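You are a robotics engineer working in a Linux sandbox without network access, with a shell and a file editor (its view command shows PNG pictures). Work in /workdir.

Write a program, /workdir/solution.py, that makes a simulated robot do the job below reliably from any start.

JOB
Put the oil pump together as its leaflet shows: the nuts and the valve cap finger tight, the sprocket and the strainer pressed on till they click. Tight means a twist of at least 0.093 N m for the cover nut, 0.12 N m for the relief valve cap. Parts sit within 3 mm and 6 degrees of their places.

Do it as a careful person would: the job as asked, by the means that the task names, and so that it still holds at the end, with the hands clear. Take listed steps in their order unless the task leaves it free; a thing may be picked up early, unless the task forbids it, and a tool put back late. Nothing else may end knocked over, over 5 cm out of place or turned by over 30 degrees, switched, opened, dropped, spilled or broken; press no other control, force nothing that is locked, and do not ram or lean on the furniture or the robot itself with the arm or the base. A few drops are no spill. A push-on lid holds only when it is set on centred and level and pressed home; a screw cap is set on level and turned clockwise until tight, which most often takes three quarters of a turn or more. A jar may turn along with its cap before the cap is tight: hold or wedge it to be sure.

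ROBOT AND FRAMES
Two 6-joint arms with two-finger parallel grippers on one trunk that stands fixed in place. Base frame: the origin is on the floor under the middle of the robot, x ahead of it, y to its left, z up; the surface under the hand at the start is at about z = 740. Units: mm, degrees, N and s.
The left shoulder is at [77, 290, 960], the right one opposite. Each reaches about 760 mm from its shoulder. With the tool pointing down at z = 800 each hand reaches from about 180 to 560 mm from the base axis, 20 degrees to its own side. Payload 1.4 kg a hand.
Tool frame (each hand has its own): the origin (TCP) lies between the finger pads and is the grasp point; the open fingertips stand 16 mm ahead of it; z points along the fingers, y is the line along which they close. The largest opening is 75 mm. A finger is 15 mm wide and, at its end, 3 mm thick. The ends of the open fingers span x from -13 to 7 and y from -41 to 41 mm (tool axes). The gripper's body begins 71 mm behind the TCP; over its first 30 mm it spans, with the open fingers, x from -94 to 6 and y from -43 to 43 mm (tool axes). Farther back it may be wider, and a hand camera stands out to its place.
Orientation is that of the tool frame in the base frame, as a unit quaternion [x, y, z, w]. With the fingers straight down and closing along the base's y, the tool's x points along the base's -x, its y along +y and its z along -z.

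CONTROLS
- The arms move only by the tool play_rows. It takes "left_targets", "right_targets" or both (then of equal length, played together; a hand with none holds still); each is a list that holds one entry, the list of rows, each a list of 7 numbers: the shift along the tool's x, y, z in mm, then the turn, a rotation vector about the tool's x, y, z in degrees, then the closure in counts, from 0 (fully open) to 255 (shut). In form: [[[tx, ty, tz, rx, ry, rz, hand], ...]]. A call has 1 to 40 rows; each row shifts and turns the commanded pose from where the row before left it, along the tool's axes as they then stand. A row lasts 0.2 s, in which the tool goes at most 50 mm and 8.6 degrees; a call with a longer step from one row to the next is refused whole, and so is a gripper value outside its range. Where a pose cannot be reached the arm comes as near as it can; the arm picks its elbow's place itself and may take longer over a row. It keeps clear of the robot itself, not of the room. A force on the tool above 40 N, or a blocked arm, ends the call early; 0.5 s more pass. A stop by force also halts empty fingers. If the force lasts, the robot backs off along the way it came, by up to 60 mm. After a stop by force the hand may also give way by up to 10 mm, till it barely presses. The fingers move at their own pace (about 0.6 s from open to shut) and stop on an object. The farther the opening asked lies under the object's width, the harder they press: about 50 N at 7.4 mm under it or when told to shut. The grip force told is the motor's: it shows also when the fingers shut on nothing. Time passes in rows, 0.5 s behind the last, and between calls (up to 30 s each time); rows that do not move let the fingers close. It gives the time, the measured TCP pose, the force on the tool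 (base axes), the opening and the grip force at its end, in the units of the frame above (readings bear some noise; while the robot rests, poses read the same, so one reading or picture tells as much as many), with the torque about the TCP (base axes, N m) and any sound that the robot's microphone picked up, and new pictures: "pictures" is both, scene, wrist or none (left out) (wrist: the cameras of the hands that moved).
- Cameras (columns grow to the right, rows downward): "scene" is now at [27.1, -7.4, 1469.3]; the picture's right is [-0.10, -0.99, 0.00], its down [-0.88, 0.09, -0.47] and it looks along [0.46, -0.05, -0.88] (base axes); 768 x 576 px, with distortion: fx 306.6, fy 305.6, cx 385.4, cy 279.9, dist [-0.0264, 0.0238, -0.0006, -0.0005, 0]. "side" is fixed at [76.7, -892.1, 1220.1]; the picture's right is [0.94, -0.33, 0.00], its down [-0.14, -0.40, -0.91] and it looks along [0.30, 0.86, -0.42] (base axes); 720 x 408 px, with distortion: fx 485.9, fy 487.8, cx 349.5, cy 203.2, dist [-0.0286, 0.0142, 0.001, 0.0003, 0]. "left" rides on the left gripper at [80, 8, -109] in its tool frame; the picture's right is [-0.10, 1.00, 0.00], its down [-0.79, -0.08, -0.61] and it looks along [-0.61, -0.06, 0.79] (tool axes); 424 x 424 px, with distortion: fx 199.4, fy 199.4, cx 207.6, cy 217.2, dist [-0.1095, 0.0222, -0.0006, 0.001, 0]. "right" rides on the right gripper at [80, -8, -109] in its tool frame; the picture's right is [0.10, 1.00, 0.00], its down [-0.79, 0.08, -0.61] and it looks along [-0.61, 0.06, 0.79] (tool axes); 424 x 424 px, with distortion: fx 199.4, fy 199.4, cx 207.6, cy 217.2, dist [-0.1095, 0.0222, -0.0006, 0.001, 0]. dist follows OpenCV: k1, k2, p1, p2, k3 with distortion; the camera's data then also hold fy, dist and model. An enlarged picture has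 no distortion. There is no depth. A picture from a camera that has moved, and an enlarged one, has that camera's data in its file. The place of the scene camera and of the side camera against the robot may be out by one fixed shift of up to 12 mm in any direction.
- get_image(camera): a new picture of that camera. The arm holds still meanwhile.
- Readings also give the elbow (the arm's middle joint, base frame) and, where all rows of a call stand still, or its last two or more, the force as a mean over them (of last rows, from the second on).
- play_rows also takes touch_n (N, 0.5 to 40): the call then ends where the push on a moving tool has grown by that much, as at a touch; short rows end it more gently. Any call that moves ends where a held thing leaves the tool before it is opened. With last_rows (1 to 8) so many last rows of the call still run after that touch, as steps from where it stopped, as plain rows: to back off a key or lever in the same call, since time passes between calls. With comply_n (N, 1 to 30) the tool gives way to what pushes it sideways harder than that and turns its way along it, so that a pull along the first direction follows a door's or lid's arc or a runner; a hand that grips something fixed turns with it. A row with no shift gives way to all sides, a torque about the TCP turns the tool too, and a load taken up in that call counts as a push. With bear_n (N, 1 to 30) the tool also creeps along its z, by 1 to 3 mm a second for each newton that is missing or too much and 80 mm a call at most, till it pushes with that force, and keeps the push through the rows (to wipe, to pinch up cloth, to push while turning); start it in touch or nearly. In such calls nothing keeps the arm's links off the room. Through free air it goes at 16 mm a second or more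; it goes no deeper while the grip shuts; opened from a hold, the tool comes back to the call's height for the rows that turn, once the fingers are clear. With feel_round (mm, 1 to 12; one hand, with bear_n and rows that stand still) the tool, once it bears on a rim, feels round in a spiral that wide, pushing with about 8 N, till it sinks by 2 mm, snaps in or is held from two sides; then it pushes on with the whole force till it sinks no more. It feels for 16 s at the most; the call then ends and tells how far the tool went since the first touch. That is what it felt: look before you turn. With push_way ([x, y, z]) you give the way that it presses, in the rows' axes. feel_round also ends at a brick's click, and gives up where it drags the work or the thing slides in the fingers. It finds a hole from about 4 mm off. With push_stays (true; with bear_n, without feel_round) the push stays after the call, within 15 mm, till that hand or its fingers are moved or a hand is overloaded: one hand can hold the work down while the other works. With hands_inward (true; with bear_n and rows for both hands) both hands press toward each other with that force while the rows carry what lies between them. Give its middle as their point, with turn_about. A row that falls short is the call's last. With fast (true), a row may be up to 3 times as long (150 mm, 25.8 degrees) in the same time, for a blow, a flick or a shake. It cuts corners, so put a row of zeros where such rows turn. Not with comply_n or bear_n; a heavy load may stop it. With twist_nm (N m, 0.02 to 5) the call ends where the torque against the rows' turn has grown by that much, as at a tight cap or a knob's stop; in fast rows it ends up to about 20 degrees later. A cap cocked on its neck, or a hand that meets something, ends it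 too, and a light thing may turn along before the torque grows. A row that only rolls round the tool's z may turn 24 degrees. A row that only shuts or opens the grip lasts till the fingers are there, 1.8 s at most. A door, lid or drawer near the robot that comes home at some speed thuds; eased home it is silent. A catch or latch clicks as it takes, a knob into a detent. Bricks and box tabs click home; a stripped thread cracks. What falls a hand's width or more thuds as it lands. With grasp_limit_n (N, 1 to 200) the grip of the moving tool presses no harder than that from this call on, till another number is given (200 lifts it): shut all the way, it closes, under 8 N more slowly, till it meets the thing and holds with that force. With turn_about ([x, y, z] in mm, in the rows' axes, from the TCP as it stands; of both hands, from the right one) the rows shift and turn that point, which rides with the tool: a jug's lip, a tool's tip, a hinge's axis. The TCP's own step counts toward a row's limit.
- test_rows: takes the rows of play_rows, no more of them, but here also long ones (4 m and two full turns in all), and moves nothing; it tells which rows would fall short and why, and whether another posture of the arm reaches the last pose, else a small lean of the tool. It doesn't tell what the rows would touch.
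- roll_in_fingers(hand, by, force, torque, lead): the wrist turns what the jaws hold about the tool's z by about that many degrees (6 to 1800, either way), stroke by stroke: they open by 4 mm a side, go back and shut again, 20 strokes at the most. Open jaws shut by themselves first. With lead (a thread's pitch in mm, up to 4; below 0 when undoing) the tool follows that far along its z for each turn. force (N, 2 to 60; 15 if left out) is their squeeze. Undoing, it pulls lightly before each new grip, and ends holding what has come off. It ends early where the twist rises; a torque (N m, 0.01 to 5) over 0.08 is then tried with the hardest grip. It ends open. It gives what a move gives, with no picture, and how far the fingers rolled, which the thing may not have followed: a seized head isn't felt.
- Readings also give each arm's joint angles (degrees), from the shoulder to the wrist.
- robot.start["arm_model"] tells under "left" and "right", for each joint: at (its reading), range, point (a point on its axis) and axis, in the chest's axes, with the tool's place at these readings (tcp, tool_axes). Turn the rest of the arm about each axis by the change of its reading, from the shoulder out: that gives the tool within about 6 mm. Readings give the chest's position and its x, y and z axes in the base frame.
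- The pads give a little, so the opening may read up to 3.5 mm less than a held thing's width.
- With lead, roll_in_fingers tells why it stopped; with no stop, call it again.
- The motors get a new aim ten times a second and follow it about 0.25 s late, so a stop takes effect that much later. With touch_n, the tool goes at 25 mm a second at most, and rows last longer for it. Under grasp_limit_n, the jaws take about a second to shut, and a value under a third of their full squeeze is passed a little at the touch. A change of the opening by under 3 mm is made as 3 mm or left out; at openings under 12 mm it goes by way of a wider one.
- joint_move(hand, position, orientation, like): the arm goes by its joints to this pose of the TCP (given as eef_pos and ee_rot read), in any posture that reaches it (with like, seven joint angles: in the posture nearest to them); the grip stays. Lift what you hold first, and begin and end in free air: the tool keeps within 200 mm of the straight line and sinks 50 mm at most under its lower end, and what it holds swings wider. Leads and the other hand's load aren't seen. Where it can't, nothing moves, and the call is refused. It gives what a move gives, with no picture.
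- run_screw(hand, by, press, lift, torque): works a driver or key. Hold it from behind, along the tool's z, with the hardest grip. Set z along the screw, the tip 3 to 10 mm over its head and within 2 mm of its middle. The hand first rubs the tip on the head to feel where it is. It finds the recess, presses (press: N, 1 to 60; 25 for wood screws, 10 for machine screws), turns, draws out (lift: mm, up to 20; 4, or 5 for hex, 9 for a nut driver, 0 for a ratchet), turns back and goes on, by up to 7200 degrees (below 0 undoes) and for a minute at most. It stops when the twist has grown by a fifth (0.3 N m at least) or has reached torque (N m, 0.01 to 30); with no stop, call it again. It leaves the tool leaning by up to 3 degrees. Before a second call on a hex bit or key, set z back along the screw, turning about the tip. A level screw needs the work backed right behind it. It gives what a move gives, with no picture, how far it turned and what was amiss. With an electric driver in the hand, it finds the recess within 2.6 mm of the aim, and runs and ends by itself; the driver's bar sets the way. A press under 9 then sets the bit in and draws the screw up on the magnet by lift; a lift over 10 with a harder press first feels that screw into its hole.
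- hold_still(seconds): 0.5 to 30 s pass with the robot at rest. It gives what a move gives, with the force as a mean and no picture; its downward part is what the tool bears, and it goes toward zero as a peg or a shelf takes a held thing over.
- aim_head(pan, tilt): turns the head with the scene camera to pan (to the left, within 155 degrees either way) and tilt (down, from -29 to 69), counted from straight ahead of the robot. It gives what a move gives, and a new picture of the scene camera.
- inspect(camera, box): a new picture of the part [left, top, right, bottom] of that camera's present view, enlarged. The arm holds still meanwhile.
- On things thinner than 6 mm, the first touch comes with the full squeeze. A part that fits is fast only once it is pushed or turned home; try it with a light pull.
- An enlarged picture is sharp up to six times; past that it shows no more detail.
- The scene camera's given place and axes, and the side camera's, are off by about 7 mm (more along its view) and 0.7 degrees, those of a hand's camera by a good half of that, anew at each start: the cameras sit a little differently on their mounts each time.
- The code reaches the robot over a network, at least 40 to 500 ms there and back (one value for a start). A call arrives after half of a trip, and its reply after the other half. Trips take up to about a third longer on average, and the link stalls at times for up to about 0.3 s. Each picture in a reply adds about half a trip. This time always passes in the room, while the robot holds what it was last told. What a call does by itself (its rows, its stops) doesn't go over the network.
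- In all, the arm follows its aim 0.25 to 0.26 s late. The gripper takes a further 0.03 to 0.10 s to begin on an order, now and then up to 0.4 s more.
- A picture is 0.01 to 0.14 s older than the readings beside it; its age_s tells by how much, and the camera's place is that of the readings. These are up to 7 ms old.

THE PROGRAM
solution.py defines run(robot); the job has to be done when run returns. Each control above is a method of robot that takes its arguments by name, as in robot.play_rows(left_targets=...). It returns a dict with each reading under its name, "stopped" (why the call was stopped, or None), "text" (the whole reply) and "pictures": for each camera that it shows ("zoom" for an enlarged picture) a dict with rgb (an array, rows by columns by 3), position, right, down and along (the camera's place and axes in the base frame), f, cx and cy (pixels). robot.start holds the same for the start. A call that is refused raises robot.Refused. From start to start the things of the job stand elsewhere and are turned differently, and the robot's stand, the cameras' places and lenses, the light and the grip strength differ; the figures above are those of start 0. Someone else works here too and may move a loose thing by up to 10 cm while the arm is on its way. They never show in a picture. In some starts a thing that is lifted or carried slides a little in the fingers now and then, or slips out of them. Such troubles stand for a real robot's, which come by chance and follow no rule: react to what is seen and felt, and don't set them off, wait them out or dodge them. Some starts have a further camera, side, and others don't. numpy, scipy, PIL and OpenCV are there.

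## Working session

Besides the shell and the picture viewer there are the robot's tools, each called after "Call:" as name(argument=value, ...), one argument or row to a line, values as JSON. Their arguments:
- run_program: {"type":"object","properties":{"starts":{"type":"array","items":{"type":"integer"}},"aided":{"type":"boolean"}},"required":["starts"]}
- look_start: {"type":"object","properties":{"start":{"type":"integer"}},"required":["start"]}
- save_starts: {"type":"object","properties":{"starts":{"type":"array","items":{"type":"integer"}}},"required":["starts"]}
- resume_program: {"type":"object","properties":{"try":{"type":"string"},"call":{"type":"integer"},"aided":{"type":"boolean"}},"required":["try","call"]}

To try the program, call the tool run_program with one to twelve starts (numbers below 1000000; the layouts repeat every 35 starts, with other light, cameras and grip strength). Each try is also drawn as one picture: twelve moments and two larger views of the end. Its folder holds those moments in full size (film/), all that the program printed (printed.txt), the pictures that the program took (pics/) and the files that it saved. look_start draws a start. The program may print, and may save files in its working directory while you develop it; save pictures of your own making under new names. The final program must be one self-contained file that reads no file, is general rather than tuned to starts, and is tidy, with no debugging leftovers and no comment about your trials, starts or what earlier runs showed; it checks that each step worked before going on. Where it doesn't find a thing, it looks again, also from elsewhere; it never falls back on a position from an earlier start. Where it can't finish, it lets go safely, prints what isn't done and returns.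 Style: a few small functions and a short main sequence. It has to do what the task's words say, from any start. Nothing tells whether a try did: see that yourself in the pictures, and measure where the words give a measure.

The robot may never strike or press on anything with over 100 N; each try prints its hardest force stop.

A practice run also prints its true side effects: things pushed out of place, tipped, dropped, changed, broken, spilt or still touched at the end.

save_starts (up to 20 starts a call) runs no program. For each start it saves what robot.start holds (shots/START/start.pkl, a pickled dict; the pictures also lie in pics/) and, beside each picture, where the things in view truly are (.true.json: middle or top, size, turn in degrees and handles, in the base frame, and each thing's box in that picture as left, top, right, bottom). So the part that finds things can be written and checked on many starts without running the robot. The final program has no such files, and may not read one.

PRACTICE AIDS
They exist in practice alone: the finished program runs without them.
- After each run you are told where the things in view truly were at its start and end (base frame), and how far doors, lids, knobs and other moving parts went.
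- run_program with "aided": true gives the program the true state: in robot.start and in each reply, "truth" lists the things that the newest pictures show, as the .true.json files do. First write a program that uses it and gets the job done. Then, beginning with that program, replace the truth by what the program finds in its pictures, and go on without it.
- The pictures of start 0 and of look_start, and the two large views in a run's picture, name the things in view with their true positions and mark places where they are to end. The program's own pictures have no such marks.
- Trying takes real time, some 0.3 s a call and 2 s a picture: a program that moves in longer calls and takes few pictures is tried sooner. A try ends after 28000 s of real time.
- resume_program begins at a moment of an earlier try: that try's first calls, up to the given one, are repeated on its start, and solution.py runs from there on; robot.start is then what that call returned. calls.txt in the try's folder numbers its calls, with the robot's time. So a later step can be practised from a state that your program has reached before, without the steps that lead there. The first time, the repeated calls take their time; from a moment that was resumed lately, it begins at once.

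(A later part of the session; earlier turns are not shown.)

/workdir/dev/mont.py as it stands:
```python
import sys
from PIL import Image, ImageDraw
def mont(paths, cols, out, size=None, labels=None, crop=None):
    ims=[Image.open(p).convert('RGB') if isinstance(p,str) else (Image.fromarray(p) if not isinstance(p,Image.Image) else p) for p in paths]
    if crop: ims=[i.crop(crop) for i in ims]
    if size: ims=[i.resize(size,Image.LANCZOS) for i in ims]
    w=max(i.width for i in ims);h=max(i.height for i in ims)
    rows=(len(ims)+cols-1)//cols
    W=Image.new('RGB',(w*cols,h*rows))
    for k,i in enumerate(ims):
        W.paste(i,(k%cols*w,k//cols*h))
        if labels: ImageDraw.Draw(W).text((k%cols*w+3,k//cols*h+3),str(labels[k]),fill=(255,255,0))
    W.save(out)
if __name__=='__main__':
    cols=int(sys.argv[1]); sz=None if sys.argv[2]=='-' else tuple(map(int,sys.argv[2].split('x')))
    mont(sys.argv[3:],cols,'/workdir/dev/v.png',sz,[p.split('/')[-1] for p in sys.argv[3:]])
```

Call:
run_program(
  starts=[79,81,101,61,50,52,53,54,55,57,58],
  aided=true,
)

```text
start 79: the program ran to its end; ended at 1436 s after 768 calls; force stops 0; side effects: none; picture: runs/020_start79/film.png
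truly, at the start (base frame, mm): oil pump body middle [384.0, -52.0, 776.0], turned 174.0 degrees; drive gear middle [371.0, 319.0, 790.0], turned -81.0 degrees; idler gear middle [507.0, 299.0, 753.0], turned 106.0 degrees; pump cover middle [235.0, 158.0, 755.0], turned 93.0 degrees; relief plunger middle [417.0, -164.0, 751.0], turned 86.0 degrees; relief spring middle [230.0, -293.0, 754.0], turned -15.0 degrees; cover nut middle [432.0, -453.0, 746.0], turned -92.0 degrees; cover nut middle [351.0, -279.0, 746.0], turned 50.0 degrees; cover nut middle [309.0, -470.0, 746.0], turned 64.0 degrees; drive sprocket middle [531.0, 75.0, 750.0], turned 12.0 degrees; relief valve cap middle [557.0, -273.0, 753.0], turned -100.0 degrees; pickup strainer middle [237.0, -467.0, 757.0], turned -132.0 degrees; valve board middle [498.0, -306.0, 752.0], turned -97.0 degrees; gear board middle [382.0, 249.0, 749.0], turned -81.0 degrees; oil pump leaflet middle [711.0, -178.0, 873.0], turned -94.0 degrees
truly, at the end (base frame, mm): oil pump body middle [384.0, -52.0, 776.0], turned 174.0 degrees; drive gear middle [400.0, -54.0, 798.0], turned -158.0 degrees; idler gear middle [368.0, -51.0, 779.0], turned 33.0 degrees; pump cover middle [384.0, -52.0, 807.0], turned 174.0 degrees; relief plunger middle [290.0, -43.0, 767.0], turned 95.0 degrees; relief spring middle [289.0, -43.0, 792.0], turned -122.0 degrees; cover nut middle [426.0, -87.0, 806.0], turned -34.0 degrees; cover nut middle [337.0, -47.0, 806.0], turned 76.0 degrees; cover nut middle [433.0, -28.0, 806.0], turned -156.0 degrees; drive sprocket middle [400.0, -54.0, 833.0], turned -21.0 degrees; relief valve cap middle [290.0, -42.0, 816.0], turned -146.0 degrees; pickup strainer middle [475.0, -62.0,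 806.0], turned -123.0 degrees; gear board middle [382.0, 249.0, 749.0], turned -81.0 degrees; valve board middle [498.0, -306.0, 752.0], turned -97.0 degrees
Attempt 1 at the nut: the nut is not where it was.
The oil pump is assembled.
MB 319 cpu 101 calls 576 looks 170

start 81: the program ran to its end; ended at 2293 s after 1212 calls; force stops 0; side effects: none; picture: runs/020_start81/film.png
truly, at the start (base frame, mm): oil pump body middle [543.0, 48.0, 776.0], turned 91.0 degrees; drive gear middle [741.0, 294.0, 782.0], turned -156.0 degrees; idler gear middle [477.0, 435.0, 759.0], turned 106.0 degrees; pump cover middle [382.0, 166.0, 755.0], turned 95.0 degrees; relief plunger middle [390.0, 59.0, 751.0], turned 16.0 degrees; relief spring middle [391.0, -369.0, 754.0], turned -140.0 degrees; cover nut middle [375.0, -79.0, 746.0], turned 50.0 degrees; cover nut middle [489.0, -343.0, 746.0], turned 64.0 degrees; cover nut middle [361.0, -289.0, 746.0], turned -126.0 degrees; drive sprocket middle [583.0, 487.0, 759.0], turned 11.0 degrees; relief valve cap middle [429.0, -60.0, 749.0], turned 81.0 degrees; pickup strainer middle [476.0, -442.0, 757.0], turned 77.0 degrees; gear board middle [559.0, 347.0, 749.0], turned -84.0 degrees; valve board middle [577.0, -270.0, 752.0], turned -90.0 degrees; brake pad box right front ear middle [-24.0, -567.0, 741.0], turned to -0.0 degrees (shut 90.0, open 0.0)
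truly, at the end (base frame, mm): oil pump body middle [543.0, 48.0, 776.0], turned 91.0 degrees; drive gear middle [544.0, 32.0, 798.0], turned 162.0 degrees; idler gear middle [543.0, 64.0, 779.0], turned -139.0 degrees; pump cover middle [544.0, 47.0, 807.0], turned 91.0 degrees; relief plunger middle [542.0, 142.0, 767.0], turned 39.0 degrees; relief spring middle [542.0, 142.0, 792.0], turned -10.0 degrees; cover nut middle [542.0, 95.0, 806.0], turned 92.0 degrees; cover nut middle [574.0, 3.0, 806.0], turned 84.0 degrees; cover nut middle [514.0, 1.0, 806.0], turned -156.0 degrees; drive sprocket middle [544.0, 32.0, 833.0], turned -117.0 degrees; relief valve cap middle [541.0, 142.0, 816.0], turned 141.0 degrees; pickup strainer middle [545.0, -44.0, 806.0], turned 156.0 degrees; brake pad box right front ear middle [-24.0, -567.0, 741.0], turned to -0.0 degrees (shut 90.0, open 0.0); brake pad box inner wall middle [24.0, -680.0, 741.0], turned to 0.0 degrees (shut 90.0, open 0.0); brake pad box right side middle [-121.0, -567.0, 741.0], turned to 0.0 degrees (shut 90.0, open 0.0); brake pad box wall top middle [-1.0, -680.0, 741.0], turned to -0.0 degrees (shut 90.0, open 0.0)
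truly, parts that move: brake pad box right front ear turns from 90 (shut) to 0 (open) degrees: -0 at the start, -0 to -0 on the way, -0 at the end; brake pad box inner wall turns from 90 (shut) to 0 (open) degrees: 0 at the start, 0 to 0 on the way, 0 at the end; brake pad box wall top turns from 90 (shut) to 0 (open) degrees: -0 at the start, -0 to -0 on the way, -0 at the end; brake pad box right side turns from 90 (shut) to 0 (open) degrees: 0 at the start, 0 to 0 on the way, 0 at the end
Attempt 1 at the drive gear: the drive gear is not where it was.
Attempt 2 at the drive gear: the drive gear is not where it was.
Attempt 3 at the drive gear: the drive gear is not where it was.
Attempt 4 at the drive gear: the drive gear is not where it was.
Attempt 5 at the drive gear: the drive gear is not where it was.
Attempt 6 at the drive gear: the drive gear is not where it was.
Attempt 1 at the plunger: the plunger is not where it was.
The oil pump is assembled.
MB 328 cpu 280 calls 893 looks 225

start 101: the program ran to its end; ended at 1719 s after 787 calls; force stops 0; side effects: none; picture: runs/020_start101/film.png
truly, at the start (base frame, mm): oil pump body middle [298.0, -135.0, 776.0], turned -96.0 degrees; drive gear middle [482.0, 404.0, 782.0], turned 47.0 degrees; idler gear middle [476.0, 336.0, 753.0], turned -29.0 degrees; pump cover middle [296.0, 368.0, 755.0], turned -117.0 degrees; relief plunger middle [355.0, -344.0, 751.0], turned 77.0 degrees; relief spring middle [404.0, -166.0, 747.0], turned -14.0 degrees; cover nut middle [432.0, -361.0, 746.0], turned -77.0 degrees; cover nut middle [412.0, -140.0, 746.0], turned -164.0 degrees; cover nut middle [533.0, -45.0, 746.0], turned -74.0 degrees; drive sprocket middle [445.0, 163.0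, 764.0], turned 3.0 degrees; relief valve cap middle [640.0, -288.0, 752.0], turned 112.0 degrees; pickup strainer middle [335.0, -456.0, 757.0], turned -145.0 degrees; gear board middle [483.0, 194.0, 749.0], turned -62.0 degrees; valve board middle [587.0, -190.0, 752.0], turned -85.0 degrees
truly, at the end (base frame, mm): oil pump body middle [298.0, -135.0, 776.0], turned -96.0 degrees; drive gear middle [300.0, -120.0, 798.0], turned -24.0 degrees; idler gear middle [297.0, -151.0, 779.0], turned -145.0 degrees; pump cover middle [299.0, -136.0, 807.0], turned -96.0 degrees; relief plunger middle [288.0, -229.0, 767.0], turned 154.0 degrees; relief spring middle [288.0, -230.0, 792.0], turned -102.0 degrees; cover nut middle [273.0, -87.0, 806.0], turned 15.0 degrees; cover nut middle [293.0, -182.0, 806.0], turned 176.0 degrees; cover nut middle [333.0, -93.0, 806.0], turned -45.0 degrees; drive sprocket middle [300.0, -120.0, 833.0], turned 172.0 degrees; relief valve cap middle [289.0, -229.0, 816.0], turned -120.0 degrees; pickup strainer middle [308.0, -44.0, 806.0], turned -75.0 degrees; brake pad box right front ear middle [-124.0, -567.0, 741.0], turned to -0.0 degrees (shut 90.0, open 0.0)
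truly, parts that move: brake pad box right front ear turns from 90 (shut) to 0 (open) degrees: -0 at the start, -0 to -0 on the way, -0 at the end; brake pad box inner wall turns from 90 (shut) to 0 (open) degrees: 0 at the start, 0 to 0 on the way, 0 at the end; brake pad box wall top turns from 90 (shut) to 0 (open) degrees: -0 at the start, -0 to -0 on the way, -0 at the end; brake pad box front wall turns from 90 (shut) to 0 (open) degrees: -0 at the start, -0 to -0 on the way, -0 at the end
The oil pump is assembled.
MB 320 cpu 83 calls 606 looks 171

start 61: the program ran to its end; ended at 1275 s after 560 calls; force stops 0; side effects: none; picture: runs/020_start61/film.png
truly, at the start (base frame, mm): oil pump body middle [348.0, -318.0, 776.0], turned -47.0 degrees; drive gear middle [413.0, -89.0, 782.0], turned -10.0 degrees; idler gear middle [412.0, -203.0, 753.0], turned 35.0 degrees; pump cover middle [553.0, -56.0, 755.0], turned -103.0 degrees; relief plunger middle [253.0, -425.0, 751.0], turned -92.0 degrees; relief spring middle [167.0, -776.0, 754.0], turned -128.0 degrees; cover nut middle [209.0, -475.0, 746.0], turned 49.0 degrees; cover nut middle [61.0, -729.0, 746.0], turned 86.0 degrees; drive sprocket middle [486.0, -453.0, 750.0], turned -80.0 degrees; relief valve cap middle [95.0, -484.0, 749.0], turned 128.0 degrees; pickup strainer middle [298.0, -464.0, 757.0], turned 124.0 degrees; valve board middle [182.0, -634.0, 752.0], turned -135.0 degrees; oil pump leaflet middle [538.0, -653.0, 873.0], turned -137.0 degrees; gear board middle [599.0, -231.0, 749.0], turned -135.0 degrees
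truly, at the end (base frame, mm): oil pump body middle [348.0, -318.0, 776.0], turned -47.0 degrees; drive gear middle [338.0, -306.0, 798.0], turned -33.0 degrees; idler gear middle [359.0, -330.0, 779.0], turned -127.0 degrees; pump cover middle [349.0, -318.0, 807.0], turned -47.0 degrees; relief plunger middle [253.0, -425.0, 751.0], turned -92.0 degrees; relief spring middle [167.0, -776.0, 754.0], turned -128.0 degrees; cover nut middle [380.0, -352.0, 806.0], turned 16.0 degrees; cover nut middle [61.0, -729.0, 746.0], turned 86.0 degrees; drive sprocket middle [486.0, -453.0, 750.0], turned -80.0 degrees; relief valve cap middle [95.0, -484.0, 749.0], turned 128.0 degrees; pickup strainer middle [298.0, -464.0, 757.0], turned 124.0 degrees; valve board middle [182.0, -634.0, 752.0], turned -135.0 degrees
Attempt 1 at the nut: the nut is not where it was.
Attempt 2 at the nut: the nut is not where it was.
Attempt 3 at the nut: the nut is not where it was.
Attempt 4 at the nut: no way was found to bring the nut to its place.
Attempt 5 at the nut: the nut is not where it was.
Attempt 6 at the nut: the nut is not where it was.
Attempt 7 at the nut: the nut is not where it was.
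Attempt 8 at the nut: the nut is not where it was.
Not done: nut, nut, plunger, spring, valve cap, sprocket, strainer.
MB 306 cpu 191 calls 329 looks 137

start 50: the program ran to its end; ended at 1868 s after 1156 calls; force stops 0; side effects: none; picture: runs/020_start50/film.png
truly, at the start (base frame, mm): oil pump body middle [546.0, 66.0, 776.0], turned -88.0 degrees; drive gear middle [418.0, 245.0, 782.0], turned -7.0 degrees; idler gear middle [560.0, 342.0, 753.0], turned -177.0 degrees; pump cover middle [281.0, 241.0, 755.0], turned 156.0 degrees; relief plunger middle [271.0, -34.0, 751.0], turned 45.0 degrees; relief spring middle [342.0, 30.0, 754.0], turned 16.0 degrees; cover nut middle [409.0, -92.0, 746.0], turned -142.0 degrees; cover nut middle [436.0, 143.0, 746.0], turned -25.0 degrees; cover nut middle [260.0, -213.0, 746.0], turned 0.0 degrees; drive sprocket middle [386.0, 384.0, 759.0], turned 99.0 degrees; relief valve cap middle [308.0, -212.0, 749.0], turned -179.0 degrees; pickup strainer middle [322.0, -121.0, 757.0], turned 149.0 degrees; gear board middle [442.0, 413.0, 749.0], turned -76.0 degrees; valve board middle [477.0, -220.0, 752.0], turned -90.0 degrees
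truly, at the end (base frame, mm): oil pump body middle [546.0, 66.0, 776.0], turned -88.0 degrees; drive gear middle [546.0, 82.0, 798.0], turned -87.0 degrees; idler gear middle [547.0, 50.0, 779.0], turned 114.0 degrees; pump cover middle [546.0, 66.0, 807.0], turned -88.0 degrees; relief plunger middle [550.0, -28.0, 767.0], turned -37.0 degrees; relief spring middle [551.0, -27.0, 792.0], turned -36.0 degrees; cover nut middle [575.0, 113.0, 806.0], turned -88.0 degrees; cover nut middle [548.0, 19.0, 806.0], turned 19.0 degrees; cover nut middle [515.0, 111.0, 806.0], turned 82.0 degrees; drive sprocket middle [546.0, 82.0, 833.0], turned -52.0 degrees; relief valve cap middle [550.0, -28.0, 816.0], turned -48.0 degrees; pickup strainer middle [543.0, 158.0, 806.0], turned 135.0 degrees; gear board middle [442.0, 413.0, 749.0], turned -76.0 degrees; brake pad box right front ear middle [-124.0, -517.0, 741.0], turned to -0.0 degrees (shut 90.0, open 0.0); brake pad box inner wall middle [-76.0, -630.0, 741.0], turned to 0.0 degrees (shut 90.0, open 0.0); valve board middle [477.0, -220.0, 752.0], turned -90.0 degrees
truly, parts that move: brake pad box right front ear turns from 90 (shut) to 0 (open) degrees: -0 at the start, -0 to -0 on the way, -0 at the end; brake pad box inner wall turns from 90 (shut) to 0 (open) degrees: 0 at the start, 0 to 0 on the way, 0 at the end; brake pad box front wall turns from 90 (shut) to 0 (open) degrees: -0 at the start, -0 to -0 on the way, -0 at the end; brake pad box right side turns from 90 (shut) to 0 (open) degrees: 0 at the start, 0 to 0 on the way, 0 at the end; brake pad box wall top turns from 90 (shut) to 0 (open) degrees: -0 at the start, -0 to -0 on the way, -0 at the end
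Attempt 1 at the valve cap: the right arm cannot reach that far.
The oil pump is assembled.
MB 309 cpu 81 calls 909 looks 225

start 52: the program ran to its end; ended at 1856 s after 989 calls; force stops 0; side effects: none; picture: runs/020_start52/film.png
truly, at the start (base frame, mm): oil pump body middle [430.0, -66.0, 776.0], turned -92.0 degrees; drive gear middle [311.0, 166.0, 782.0], turned 4.0 degrees; idler gear middle [301.0, 75.0, 753.0], turned 43.0 degrees; pump cover middle [272.0, -89.0, 755.0], turned -169.0 degrees; relief plunger middle [417.0, -518.0, 751.0], turned 51.0 degrees; relief spring middle [412.0, -354.0, 754.0], turned -101.0 degrees; cover nut middle [380.0, -429.0, 746.0], turned 153.0 degrees; cover nut middle [574.0, -127.0, 746.0], turned 93.0 degrees; cover nut middle [417.0, -274.0, 746.0], turned -66.0 degrees; drive sprocket middle [494.0, 230.0, 768.0], turned 175.0 degrees; relief valve cap middle [366.0, -236.0, 749.0], turned -43.0 degrees; pickup strainer middle [607.0, -466.0, 757.0], turned 106.0 degrees; valve board middle [477.0, -370.0, 752.0], turned -90.0 degrees; gear board middle [513.0, 212.0, 749.0], turned -105.0 degrees
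truly, at the end (base frame, mm): oil pump body middle [430.0, -66.0, 776.0], turned -92.0 degrees; drive gear middle [430.0, -50.0, 798.0], turned 7.0 degrees; idler gear middle [429.0, -82.0, 779.0], turned 56.0 degrees; pump cover middle [430.0, -66.0, 807.0], turned -92.0 degrees; relief plunger middle [426.0, -160.0, 767.0], turned 99.0 degrees; relief spring middle [426.0, -161.0, 792.0], turned -76.0 degrees; cover nut middle [402.0, -19.0, 806.0], turned -157.0 degrees; cover nut middle [428.0, -113.0, 806.0], turned 78.0 degrees; cover nut middle [462.0, -21.0, 806.0], turned 6.0 degrees; drive sprocket middle [430.0, -50.0, 833.0], turned 164.0 degrees; relief valve cap middle [426.0, -160.0, 816.0], turned 57.0 degrees; pickup strainer middle [433.0, 26.0, 806.0], turned 74.0 degrees; valve board middle [477.0, -370.0, 752.0], turned -90.0 degrees
truly, parts that move: brake pad box right front ear turns from 90 (shut) to 0 (open) degrees: -0 at the start, -0 to -0 on the way, -0 at the end; brake pad box inner wall turns from 90 (shut) to 0 (open) degrees: 0 at the start, 0 to 0 on the way, 0 at the end; brake pad box right side turns from 90 (shut) to 0 (open) degrees: 0 at the start, 0 to 0 on the way, 0 at the end
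Attempt 1 at the nut: the fingers missed the nut.
Attempt 2 at the nut: the nut is not seen in its place.
Attempt 3 at the nut: no way was found to bring the nut to its place.
Attempt 4 at the nut: no way was found to bring the nut to its place.
Attempt 5 at the nut: the nut is not where it was.
The oil pump is assembled.
MB 286 cpu 198 calls 721 looks 198

start 53: the program ran to its end; ended at 2019 s after 1197 calls; force stops 0; side effects: none; picture: runs/020_start53/film.png
truly, at the start (base frame, mm): oil pump body middle [546.0, 57.0, 776.0], turned -72.0 degrees; drive gear middle [470.0, 342.0, 782.0], turned -71.0 degrees; idler gear middle [305.0, 147.0, 753.0], turned -13.0 degrees; pump cover middle [336.0, 405.0, 755.0], turned 117.0 degrees; relief plunger middle [435.0, -110.0, 751.0], turned 7.0 degrees; relief spring middle [330.0, -319.0, 754.0], turned -50.0 degrees; cover nut middle [627.0, -113.0, 746.0], turned -102.0 degrees; cover nut middle [334.0, -77.0, 746.0], turned -47.0 degrees; cover nut middle [293.0, -128.0, 746.0], turned -120.0 degrees; drive sprocket middle [538.0, 251.0, 764.0], turned -130.0 degrees; relief valve cap middle [483.0, -358.0, 749.0], turned 99.0 degrees; pickup strainer middle [602.0, -372.0, 757.0], turned -36.0 degrees; gear board middle [580.0, 342.0, 749.0], turned -85.0 degrees; valve board middle [551.0, -233.0, 752.0], turned -93.0 degrees
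truly, at the end (base frame, mm): oil pump body middle [546.0, 57.0, 776.0], turned -72.0 degrees; drive gear middle [541.0, 72.0, 798.0], turned -111.0 degrees; idler gear middle [551.0, 42.0, 779.0], turned 36.0 degrees; pump cover middle [546.0, 57.0, 807.0], turned -71.0 degrees; relief plunger middle [576.0, -32.0, 767.0], turned 48.0 degrees; relief spring middle [577.0, -33.0, 792.0], turned 66.0 degrees; cover nut middle [561.0, 12.0, 806.0], turned -102.0 degrees; cover nut middle [560.0, 110.0, 806.0], turned 30.0 degrees; cover nut middle [503.0, 91.0, 806.0], turned -32.0 degrees; drive sprocket middle [541.0, 72.0, 833.0], turned 77.0 degrees; relief valve cap middle [576.0, -32.0, 816.0], turned 129.0 degrees; pickup strainer middle [517.0, 144.0, 806.0], turned 138.0 degrees; brake pad box right front ear middle [-74.0, -517.0, 741.0], turned to -0.0 degrees (shut 90.0, open 0.0); brake pad box inner wall middle [-26.0, -630.0, 741.0], turned to 0.0 degrees (shut 90.0, open 0.0); brake pad box wall top middle [-51.0, -630.0, 741.0], turned to -0.0 degrees (shut 90.0, open 0.0); brake pad box front wall middle [-76.0, -630.0, 741.0], turned to -0.0 degrees (shut 90.0, open 0.0)
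truly, parts that move: brake pad box right front ear turns from 90 (shut) to 0 (open) degrees: -0 at the start, -0 to -0 on the way, -0 at the end; brake pad box inner wall turns from 90 (shut) to 0 (open) degrees: 0 at the start, 0 to 0 on the way, 0 at the end; brake pad box wall top turns from 90 (shut) to 0 (open) degrees: -0 at the start, -0 to -0 on the way, -0 at the end; brake pad box front wall turns from 90 (shut) to 0 (open) degrees: -0 at the start, -0 to -0 on the way, -0 at the end; brake pad box right side turns from 90 (shut) to 0 (open) degrees: 0 at the start, 0 to 0 on the way, 0 at the end
The oil pump is assembled.
MB 319 cpu 90 calls 953 looks 234

start 54: the program ran to its end; ended at 1372 s after 773 calls; force stops 0; side effects: none; picture: runs/020_start54/film.png
truly, at the start (base frame, mm): oil pump body middle [431.0, -23.0, 776.0], turned -88.0 degrees; drive gear middle [561.0, 221.0, 782.0], turned 157.0 degrees; idler gear middle [397.0, 395.0, 753.0], turned 108.0 degrees; pump cover middle [354.0, 258.0, 755.0], turned -80.0 degrees; relief plunger middle [538.0, -275.0, 751.0], turned 105.0 degrees; relief spring middle [578.0, -405.0, 754.0], turned -60.0 degrees; cover nut middle [235.0, -49.0, 746.0], turned -141.0 degrees; cover nut middle [578.0, -214.0, 746.0], turned -117.0 degrees; cover nut middle [373.0, -301.0, 746.0], turned 20.0 degrees; drive sprocket middle [555.0, -41.0, 750.0], turned 175.0 degrees; relief valve cap middle [358.0, -264.0, 749.0], turned 28.0 degrees; pickup strainer middle [327.0, -183.0, 757.0], turned 73.0 degrees; gear board middle [474.0, 275.0, 749.0], turned -85.0 degrees; valve board middle [477.0, -320.0, 752.0], turned -90.0 degrees
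truly, at the end (base frame, mm): oil pump body middle [431.0, -23.0, 776.0], turned -88.0 degrees; drive gear middle [431.0, -7.0, 798.0], turned 127.0 degrees; idler gear middle [432.0, -39.0, 779.0], turned 34.0 degrees; pump cover middle [432.0, -23.0, 807.0], turned -88.0 degrees; relief plunger middle [434.0, -116.0, 767.0], turned 120.0 degrees; relief spring middle [434.0, -117.0, 792.0], turned -32.0 degrees; cover nut middle [433.0, -70.0, 806.0], turned -157.0 degrees; cover nut middle [460.0, 24.0, 806.0], turned -85.0 degrees; cover nut middle [400.0, 22.0, 806.0], turned 30.0 degrees; drive sprocket middle [431.0, -7.0, 833.0], turned 151.0 degrees; relief valve cap middle [434.0, -117.0, 816.0], turned 122.0 degrees; pickup strainer middle [428.0, 69.0, 806.0], turned -160.0 degrees; valve board middle [477.0, -320.0, 752.0], turned -90.0 degrees; gear board middle [474.0, 275.0, 749.0], turned -85.0 degrees
truly, parts that move: brake pad box inner wall turns from 90 (shut) to 0 (open) degrees: 0 at the start, 0 to 0 on the way, 0 at the end; brake pad box right front ear turns from 90 (shut) to 0 (open) degrees: -0 at the start, -0 to -0 on the way, -0 at the end; brake pad box wall top turns from 90 (shut) to 0 (open) degrees: -0 at the start, -0 to -0 on the way, -0 at the end; brake pad box right side turns from 90 (shut) to 0 (open) degrees: 0 at the start, 0 to 0 on the way, 0 at the end
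The oil pump is assembled.
MB 312 cpu 75 calls 588 looks 175

start 55: the program ran to its end; ended at 1534 s after 846 calls; force stops 0; side effects: none; picture: runs/020_start55/film.png
truly, at the start (base frame, mm): oil pump body middle [457.0, -142.0, 776.0], turned -178.0 degrees; drive gear middle [595.0, 1.0, 782.0], turned 156.0 degrees; idler gear middle [515.0, -5.0, 753.0], turned 99.0 degrees; pump cover middle [428.0, 200.0, 755.0], turned 55.0 degrees; relief plunger middle [410.0, -429.0, 751.0], turned 2.0 degrees; relief spring middle [524.0, -311.0, 754.0], turned -167.0 degrees; cover nut middle [440.0, -296.0, 746.0], turned 177.0 degrees; cover nut middle [648.0, -122.0, 746.0], turned 145.0 degrees; cover nut middle [409.0, -332.0, 746.0], turned 141.0 degrees; drive sprocket middle [642.0, 277.0, 750.0], turned 117.0 degrees; relief valve cap middle [634.0, -263.0, 749.0], turned 155.0 degrees; pickup strainer middle [480.0, -386.0, 757.0], turned 170.0 degrees; gear board middle [585.0, 215.0, 749.0], turned -73.0 degrees; valve board middle [577.0, -370.0, 752.0], turned -90.0 degrees; brake pad box right front ear middle [-24.0, -667.0, 741.0], turned to -0.0 degrees (shut 90.0, open 0.0)
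truly, at the end (base frame, mm): oil pump body middle [457.0, -142.0, 776.0], turned -178.0 degrees; drive gear middle [473.0, -141.0, 798.0], turned 103.0 degrees; idler gear middle [441.0, -142.0, 779.0], turned 57.0 degrees; pump cover middle [458.0, -142.0, 807.0], turned -179.0 degrees; relief plunger middle [363.0, -144.0, 767.0], turned 40.0 degrees; relief spring middle [364.0, -145.0, 792.0], turned 28.0 degrees; cover nut middle [410.0, -143.0, 806.0], turned -128.0 degrees; cover nut middle [504.0, -170.0, 806.0], turned 133.0 degrees; cover nut middle [502.0, -111.0, 806.0], turned 130.0 degrees; drive sprocket middle [473.0, -141.0, 833.0], turned 67.0 degrees; relief valve cap middle [363.0, -144.0, 816.0], turned -128.0 degrees; pickup strainer middle [549.0, -139.0, 806.0], turned 93.0 degrees; brake pad box right front ear middle [-24.0, -667.0, 741.0], turned to -0.0 degrees (shut 90.0, open 0.0)
truly, parts that move: brake pad box right front ear turns from 90 (shut) to 0 (open) degrees: -0 at the start, -0 to -0 on the way, -0 at the end; brake pad box right side turns from 90 (shut) to 0 (open) degrees: 0 at the start, 0 to 0 on the way, 0 at the end
Attempt 1 at the strainer: the pump body is not seen.
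The oil pump is assembled.
MB 317 cpu 106 calls 640 looks 184

start 57: the program ran to its end; ended at 1440 s after 773 calls; force stops 0; side effects: none; picture: runs/020_start57/film.png
truly, at the start (base frame, mm): oil pump body middle [466.0, 77.0, 776.0], turned -89.0 degrees; drive gear middle [603.0, 199.0, 782.0], turned 109.0 degrees; idler gear middle [297.0, 336.0, 753.0], turned -5.0 degrees; pump cover middle [350.0, 462.0, 755.0], turned 143.0 degrees; relief plunger middle [621.0, -106.0, 751.0], turned 16.0 degrees; relief spring middle [583.0, -110.0, 754.0], turned 51.0 degrees; cover nut middle [369.0, -96.0, 746.0], turned 128.0 degrees; cover nut middle [361.0, 98.0, 746.0], turned -156.0 degrees; cover nut middle [317.0, 45.0, 746.0], turned -162.0 degrees; drive sprocket middle [597.0, 51.0, 750.0], turned -161.0 degrees; relief valve cap middle [573.0, -179.0, 749.0], turned 149.0 degrees; pickup strainer middle [439.0, -187.0, 757.0], turned -10.0 degrees; gear board middle [537.0, 360.0, 749.0], turned -90.0 degrees; valve board middle [527.0, -220.0, 752.0], turned -90.0 degrees; brake pad box right front ear middle [-74.0, -517.0, 741.0], turned to -0.0 degrees (shut 90.0, open 0.0)
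truly, at the end (base frame, mm): oil pump body middle [466.0, 77.0, 776.0], turned -89.0 degrees; drive gear middle [465.0, 93.0, 798.0], turned 91.0 degrees; idler gear middle [466.0, 61.0, 779.0], turned -67.0 degrees; pump cover middle [465.0, 77.0, 807.0], turned -89.0 degrees; relief plunger middle [467.0, -17.0, 767.0], turned 19.0 degrees; relief spring middle [467.0, -16.0, 792.0], turned 48.0 degrees; cover nut middle [435.0, 123.0, 806.0], turned -119.0 degrees; cover nut middle [466.0, 30.0, 806.0], turned -109.0 degrees; cover nut middle [495.0, 124.0, 806.0], turned -86.0 degrees; drive sprocket middle [465.0, 93.0, 833.0], turned -108.0 degrees; relief valve cap middle [467.0, -17.0, 816.0], turned -169.0 degrees; pickup strainer middle [464.0, 169.0, 806.0], turned -97.0 degrees; brake pad box right front ear middle [-74.0, -517.0, 741.0], turned to -0.0 degrees (shut 90.0, open 0.0); brake pad box inner wall middle [-26.0, -630.0, 741.0], turned to 0.0 degrees (shut 90.0, open 0.0); brake pad box wall top middle [-51.0, -630.0, 741.0], turned to -0.0 degrees (shut 90.0, open 0.0); brake pad box front wall middle [-76.0, -630.0, 741.0], turned to -0.0 degrees (shut 90.0, open 0.0)
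truly, parts that move: brake pad box right front ear turns from 90 (shut) to 0 (open) degrees: -0 at the start, -0 to -0 on the way, -0 at the end; brake pad box inner wall turns from 90 (shut) to 0 (open) degrees: 0 at the start, 0 to 0 on the way, 0 at the end; brake pad box wall top turns from 90 (shut) to 0 (open) degrees: -0 at the start, -0 to -0 on the way, -0 at the end; brake pad box front wall turns from 90 (shut) to 0 (open) degrees: -0 at the start, -0 to -0 on the way, -0 at the end; brake pad box right side turns from 90 (shut) to 0 (open) degrees: 0 at the start, 0 to 0 on the way, 0 at the end
The oil pump is assembled.
MB 318 cpu 85 calls 594 looks 169

start 58: the program ran to its end; ended at 1605 s after 741 calls; force stops 1, the hardest at 40 N; side effects: none; picture: runs/020_start58/film.png
truly, at the start (base frame, mm): oil pump body middle [360.0, 4.0, 776.0], turned -101.0 degrees; drive gear middle [628.0, 289.0, 782.0], turned -64.0 degrees; idler gear middle [417.0, 456.0, 753.0], turned -110.0 degrees; pump cover middle [322.0, 243.0, 755.0], turned 46.0 degrees; relief plunger middle [272.0, -340.0, 751.0], turned 175.0 degrees; relief spring middle [537.0, -39.0, 754.0], turned 84.0 degrees; cover nut middle [295.0, -240.0, 746.0], turned -113.0 degrees; cover nut middle [411.0, -305.0, 746.0], turned -82.0 degrees; cover nut middle [555.0, -296.0, 746.0], turned 149.0 degrees; drive sprocket middle [513.0, 404.0, 760.0], turned 103.0 degrees; relief valve cap middle [539.0, -81.0, 749.0], turned 84.0 degrees; pickup strainer middle [380.0, -193.0, 757.0], turned -19.0 degrees; gear board middle [468.0, 284.0, 749.0], turned -84.0 degrees; valve board middle [477.0, -270.0, 752.0], turned -90.0 degrees
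truly, at the end (base frame, mm): oil pump body middle [360.0, 4.0, 776.0], turned -101.0 degrees; drive gear middle [363.0, 20.0, 798.0], turned -140.0 degrees; idler gear middle [357.0, -11.0, 779.0], turned 141.0 degrees; pump cover middle [360.0, 4.0, 807.0], turned -101.0 degrees; relief plunger middle [343.0, -88.0, 767.0], turned -149.0 degrees; relief spring middle [344.0, -88.0, 792.0], turned 64.0 degrees; cover nut middle [352.0, -42.0, 806.0], turned -41.0 degrees; cover nut middle [398.0, 44.0, 806.0], turned -78.0 degrees; cover nut middle [339.0, 55.0, 806.0], turned 170.0 degrees; drive sprocket middle [363.0, 20.0, 833.0], turned 29.0 degrees; relief valve cap middle [343.0, -88.0, 816.0], turned 130.0 degrees; pickup strainer middle [377.0, 95.0, 806.0], turned -178.0 degrees; gear board middle [468.0, 284.0, 749.0], turned -84.0 degrees; valve board middle [477.0, -270.0, 752.0], turned -90.0 degrees
truly, parts that move: brake pad box right front ear turns from 90 (shut) to 0 (open) degrees: -0 at the start, -0 to -0 on the way, -0 at the end; brake pad box inner wall turns from 90 (shut) to 0 (open) degrees: 0 at the start, 0 to 0 on the way, 0 at the end; brake pad box wall top turns from 90 (shut) to 0 (open) degrees: -0 at the start, -0 to -0 on the way, -0 at the end; brake pad box front wall turns from 90 (shut) to 0 (open) degrees: -0 at the start, -0 to -0 on the way, -0 at the end
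The oil pump is assembled.
MB 316 cpu 79 calls 563 looks 168
```

```bash
cd /workdir/dev; export OPENBLAS_NUM_THREADS=1; cat why.py says.py pick.py lg.py; N=7 python3 why.py 020 81 | cut -c1-190 | head -80
```

```text
"""context of each printed trouble"""
from lg import *
n=int(os.environ.get('N',7)) if (os:=__import__('os')) else 0
for s in [int(x) for x in sys.argv[2:]] or runs(sys.argv[1]):
    L=log(sys.argv[1],s)
    for i,e in enumerate(L):
        if e['tag']=='say' and 'Attempt' in e['text']:
            print('=====',s);table(L,max(i-n,0),i+1)
from lg import *
for s in [int(x) for x in sys.argv[2:]] or runs(sys.argv[1]):
    print('=====',s)
    for i,e in enumerate(log(sys.argv[1],s)):
        if e['tag']=='say': print(i,e['text'][:260])
from lg import *
out=[]
for a in sys.argv[2:]:
    s,i=a.split(':');L=log(sys.argv[1],s)
    for j in i.split(','): out.append(L[int(j)])
n=len(out);looks(out,list(range(n)),min(n,5),380,guess=True)
from lib import *
import sys,pickle,glob
sys.path.insert(0,'/workdir/dev')
from mont import mont
np.set_printoptions(precision=1,suppress=True,linewidth=200)
KINDS={'oil pump body':BODY,'drive gear':DRIVE,'idler gear':IDLER,'pump cover':COVER,'relief plunger':PLUNGER,'relief spring':SPRING,'cover nut':NUT,'drive sprocket':SPROCKET,'relief valve cap':CAP,'pickup strainer':STRAINER,'gear board':GEAR_BOARD,'valve board':VALVE_BOARD}
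SH={k:v.shape for k,v in KINDS.items()};SH['pads']=PADS
def runs(n): return {int(p.split('start')[1].split('/')[0]):p for p in sorted(glob.glob(f'/workdir/runs/{int(n):03d}_start*/log.pkl'))}
def log(n,s): return pickle.load(open(runs(n)[int(s)],'rb'))
def view(e):
    C=e['camera'];v=View(dict(rgb=cv2.imdecode(e['jpg'],1),right=C[:3,0],down=C[:3,1],along=C[:3,2],position=C[:3,3],f=e['focal'][0],fy=e['focal'][1],cx=e['centre'][0],cy=e['centre'][1]),C)
    v.screens=[(SH[n].prisms if n else fingers(e['w']),T) for n,T in e['screens'] if n or 'pose' in e];return v
def overlay(e,size=424,raw=False,guess=False):
    v=view(e);k=size/v.rgb.shape[1];im=cv2.resize(v.rgb,None,fx=k,fy=k,interpolation=cv2.INTER_CUBIC)
    for name,G,sc,T in [] if raw else e['fits']:
        if name not in SH: continue
        if name=='pads': v.screens=[]
        for P,col in [(G,(255,0,255))]*guess+[(T,(0,255,0))]:
            for p in v.trace(SH[name],P,500)[1]: cv2.circle(im,tuple(int(round(c)) for c in ((p+.5)*k-.5)*8),4,col,-1,cv2.LINE_AA,3)
    return im
def looks(L,idx,cols=4,size=424,**k):
    mont([overlay(L[i],size,**k) for i in idx],cols,'/workdir/dev/v.png',None,[f"{i} {L[i]['by'][-1]} "+' '.join(f"{f[2]:.2f}" for f in L[i]['fits']) for i in idx])
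def table(L,a=0,b=None,short=False):
    for i,e in list(enumerate(L))[a:b]:
        if e['tag']=='say': print(i,e['text'])
        elif e['tag']=='look': print(i,'LOOK',e['by'][-1],[(f[0],round(f[2],2),str(twist(frame(-apply(f[1],SH[f[0]].middle))@f[3]@inv(f[1])@frame(apply(f[1],SH[f[0]].middle))))) for f in e['fits'] if f[0] in SH][:3])
        elif e['tag']=='move' and not short: print(i,e['hand'][0],'/'.join(x for x in e['by'][-5:] if x not in('play','follow','note'))[-24:],apply(e['pose'],PINCH),*(('err',apply(e['pose'],PINCH)-apply(e['wantpose'],PINCH)) if 'wantpose' in e else ()),'F',np.array(e['F']),'Mz',e['M'][2],'w',e['w'],(e['stopped'] or '')[:90],e['extra'] or '')
if __name__=='__main__':
    L=log(sys.argv[2],sys.argv[3]);A=[int(x) for x in sys.argv[4:]]
    if sys.argv[1]=='t': table(L,*A)
    elif sys.argv[1]=='s': table(L,*A,short=True)
    else:
        idx=[i for i,e in list(enumerate(L))[slice(*A) if len(A)==2 else slice(None)] if e['tag']=='look'] if len(A) in(0,2) else A
        looks(L,idx,cols=min(len(idx),5 if len(idx)>8 else 4),size=380 if len(idx)>8 else 424,raw=sys.argv[1]=='r',guess=sys.argv[1]=='g')
===== 81
53 LOOK examine [('drive gear', np.float64(0.41), '[-0. -0. -0.  0. -0.  0.]')]
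54   recognised drive gear 0.41 [726.5 299.9 760.6] tilt 93 low 740.2
55 l overlook/move/travel [685.8 294.  818.4] F [0.5 0.6 0.2] Mz 0.0 w 74.9  
56 LOOK examine [('drive gear', np.float64(0.31), '[ 0.  0.  0. -0. -0.  0.]')]
57   recognised drive gear 0.31 [739.7 301.7 741.8] tilt 0 low 741.8
58   moved by [0. 0. 0.] False
60 PRINT Attempt 1 at the drive gear: the drive gear is not where it was.
===== 81
74 LOOK examine [('drive gear', np.float64(0.46), '[ 0. -0.  0. -0. -0. -0.]')]
75   recognised drive gear 0.46 [739.4 299.4 741.4] tilt 0 low 741.4
76 l overlook/move/travel [678.  297.4 812. ] F [ 2.2 -0.3 -0.6] Mz -0.02 w 74.9  
77 LOOK examine [('drive gear', np.float64(0.39), '[ 0. -0.  0.  0.  0.  0.]')]
78   recognised drive gear 0.39 [807.4 288.5 769. ] tilt 105 low 741.5
79   moved by [0. 0. 0.] False
81 PRINT Attempt 2 at the drive gear: the drive gear is not where it was.
===== 81
95 LOOK examine [('drive gear', np.float64(0.32), '[ 0.  0. -0.  0. -0. -0.]')]
96   recognised drive gear 0.32 [739.  297.4 741.4] tilt 0 low 741.4
97 l overlook/move/travel [675.1 322.2 820.8] F [-1.3  0.3 -0.6] Mz 0.0 w 74.9  
98 LOOK examine [('drive gear', np.float64(0.45), '[-0. -0.  0.  0. -0. -0.]')]
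99   recognised drive gear 0.45 [739.5 297.7 741.2] tilt 0 low 741.2
100   moved by [0. 0. 0.] False
102 PRINT Attempt 3 at the drive gear: the drive gear is not where it was.
===== 81
116 LOOK examine [('drive gear', np.float64(0.32), '[ 0.  0.  0. -0.  0. -0.]')]
117   recognised drive gear 0.32 [739.4 298.  741.4] tilt 0 low 741.4
118 l overlook/move/travel [677.  290.7 824.8] F [ 0.  -0.5 -0.4] Mz -0.06 w 74.9  
119 LOOK examine [('drive gear', np.float64(0.35), '[ 0. -0. -0.  0.  0.  0.]')]
120   recognised drive gear 0.35 [739.6 302.3 741.3] tilt 0 low 741.3
121   moved by [0. 0. 0.] False
123 PRINT Attempt 4 at the drive gear: the drive gear is not where it was.
===== 81
137 LOOK examine [('drive gear', np.float64(0.4), '[0. 0. 0. 0. 0. 0.]')]
138   recognised drive gear 0.40 [732.1 298.3 757.6] tilt 88 low 739.4
139 l overlook/move/travel [672.2 295.5 817.9] F [ 1.2  0.3 -0.1] Mz 0.02 w 74.9  
140 LOOK examine [('drive gear', np.float64(0.43), '[-0.  0.  0. -0.  0.  0.]')]
141   recognised drive gear 0.43 [790.5 296.  757.7] tilt 89 low 739.3
142   moved by [0. 0. 0.] False
144 PRINT Attempt 5 at the drive gear: the drive gear is not where it was.
===== 81
158 LOOK examine [('drive gear', np.float64(0.39), '[ 0. -0. -0.  0. -0. -0.]')]
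159   recognised drive gear 0.39 [744.1 300.7 758.5] tilt 90 low 739.7
160 l overlook/move/travel [685.3 300.8 823.5] F [-2.  -0.4 -0.2] Mz -0.01 w 74.9  
161 LOOK examine [('drive gear', np.float64(0.4), '[ 0. -0.  0.  0.  0. -0.]')]
162   recognised drive gear 0.40 [731.3 305.5 769.8] tilt 107 low 740.4
163   moved by [0. 0. 0.] False
165 PRINT Attempt 6 at the drive gear: the drive gear is not where it was.
===== 81
1082 LOOK examine [('relief plunger', np.float64(-0.34), '[-0.  0.  0.  0. -0.  0.]')]
1083   recognised plunger -0.34 [364.2  56.4 740. ] tilt 0 low 740.0
1084 r overlook/move/travel [379.6  57.5 805.5] F [-1.  -1.4  0.9] Mz -0.04 w 74.6  
1085 LOOK examine [('relief plunger', np.float64(-0.32), '[-0. -0.  0.  0.  0.  0.]')]
1086   recognised plunger -0.32 [377.3  66.3 739.8] tilt 0 low 739.8
1087   moved by [0. 0. 0.] False
1089 PRINT Attempt 1 at the plunger: the plunger is not where it was.
```

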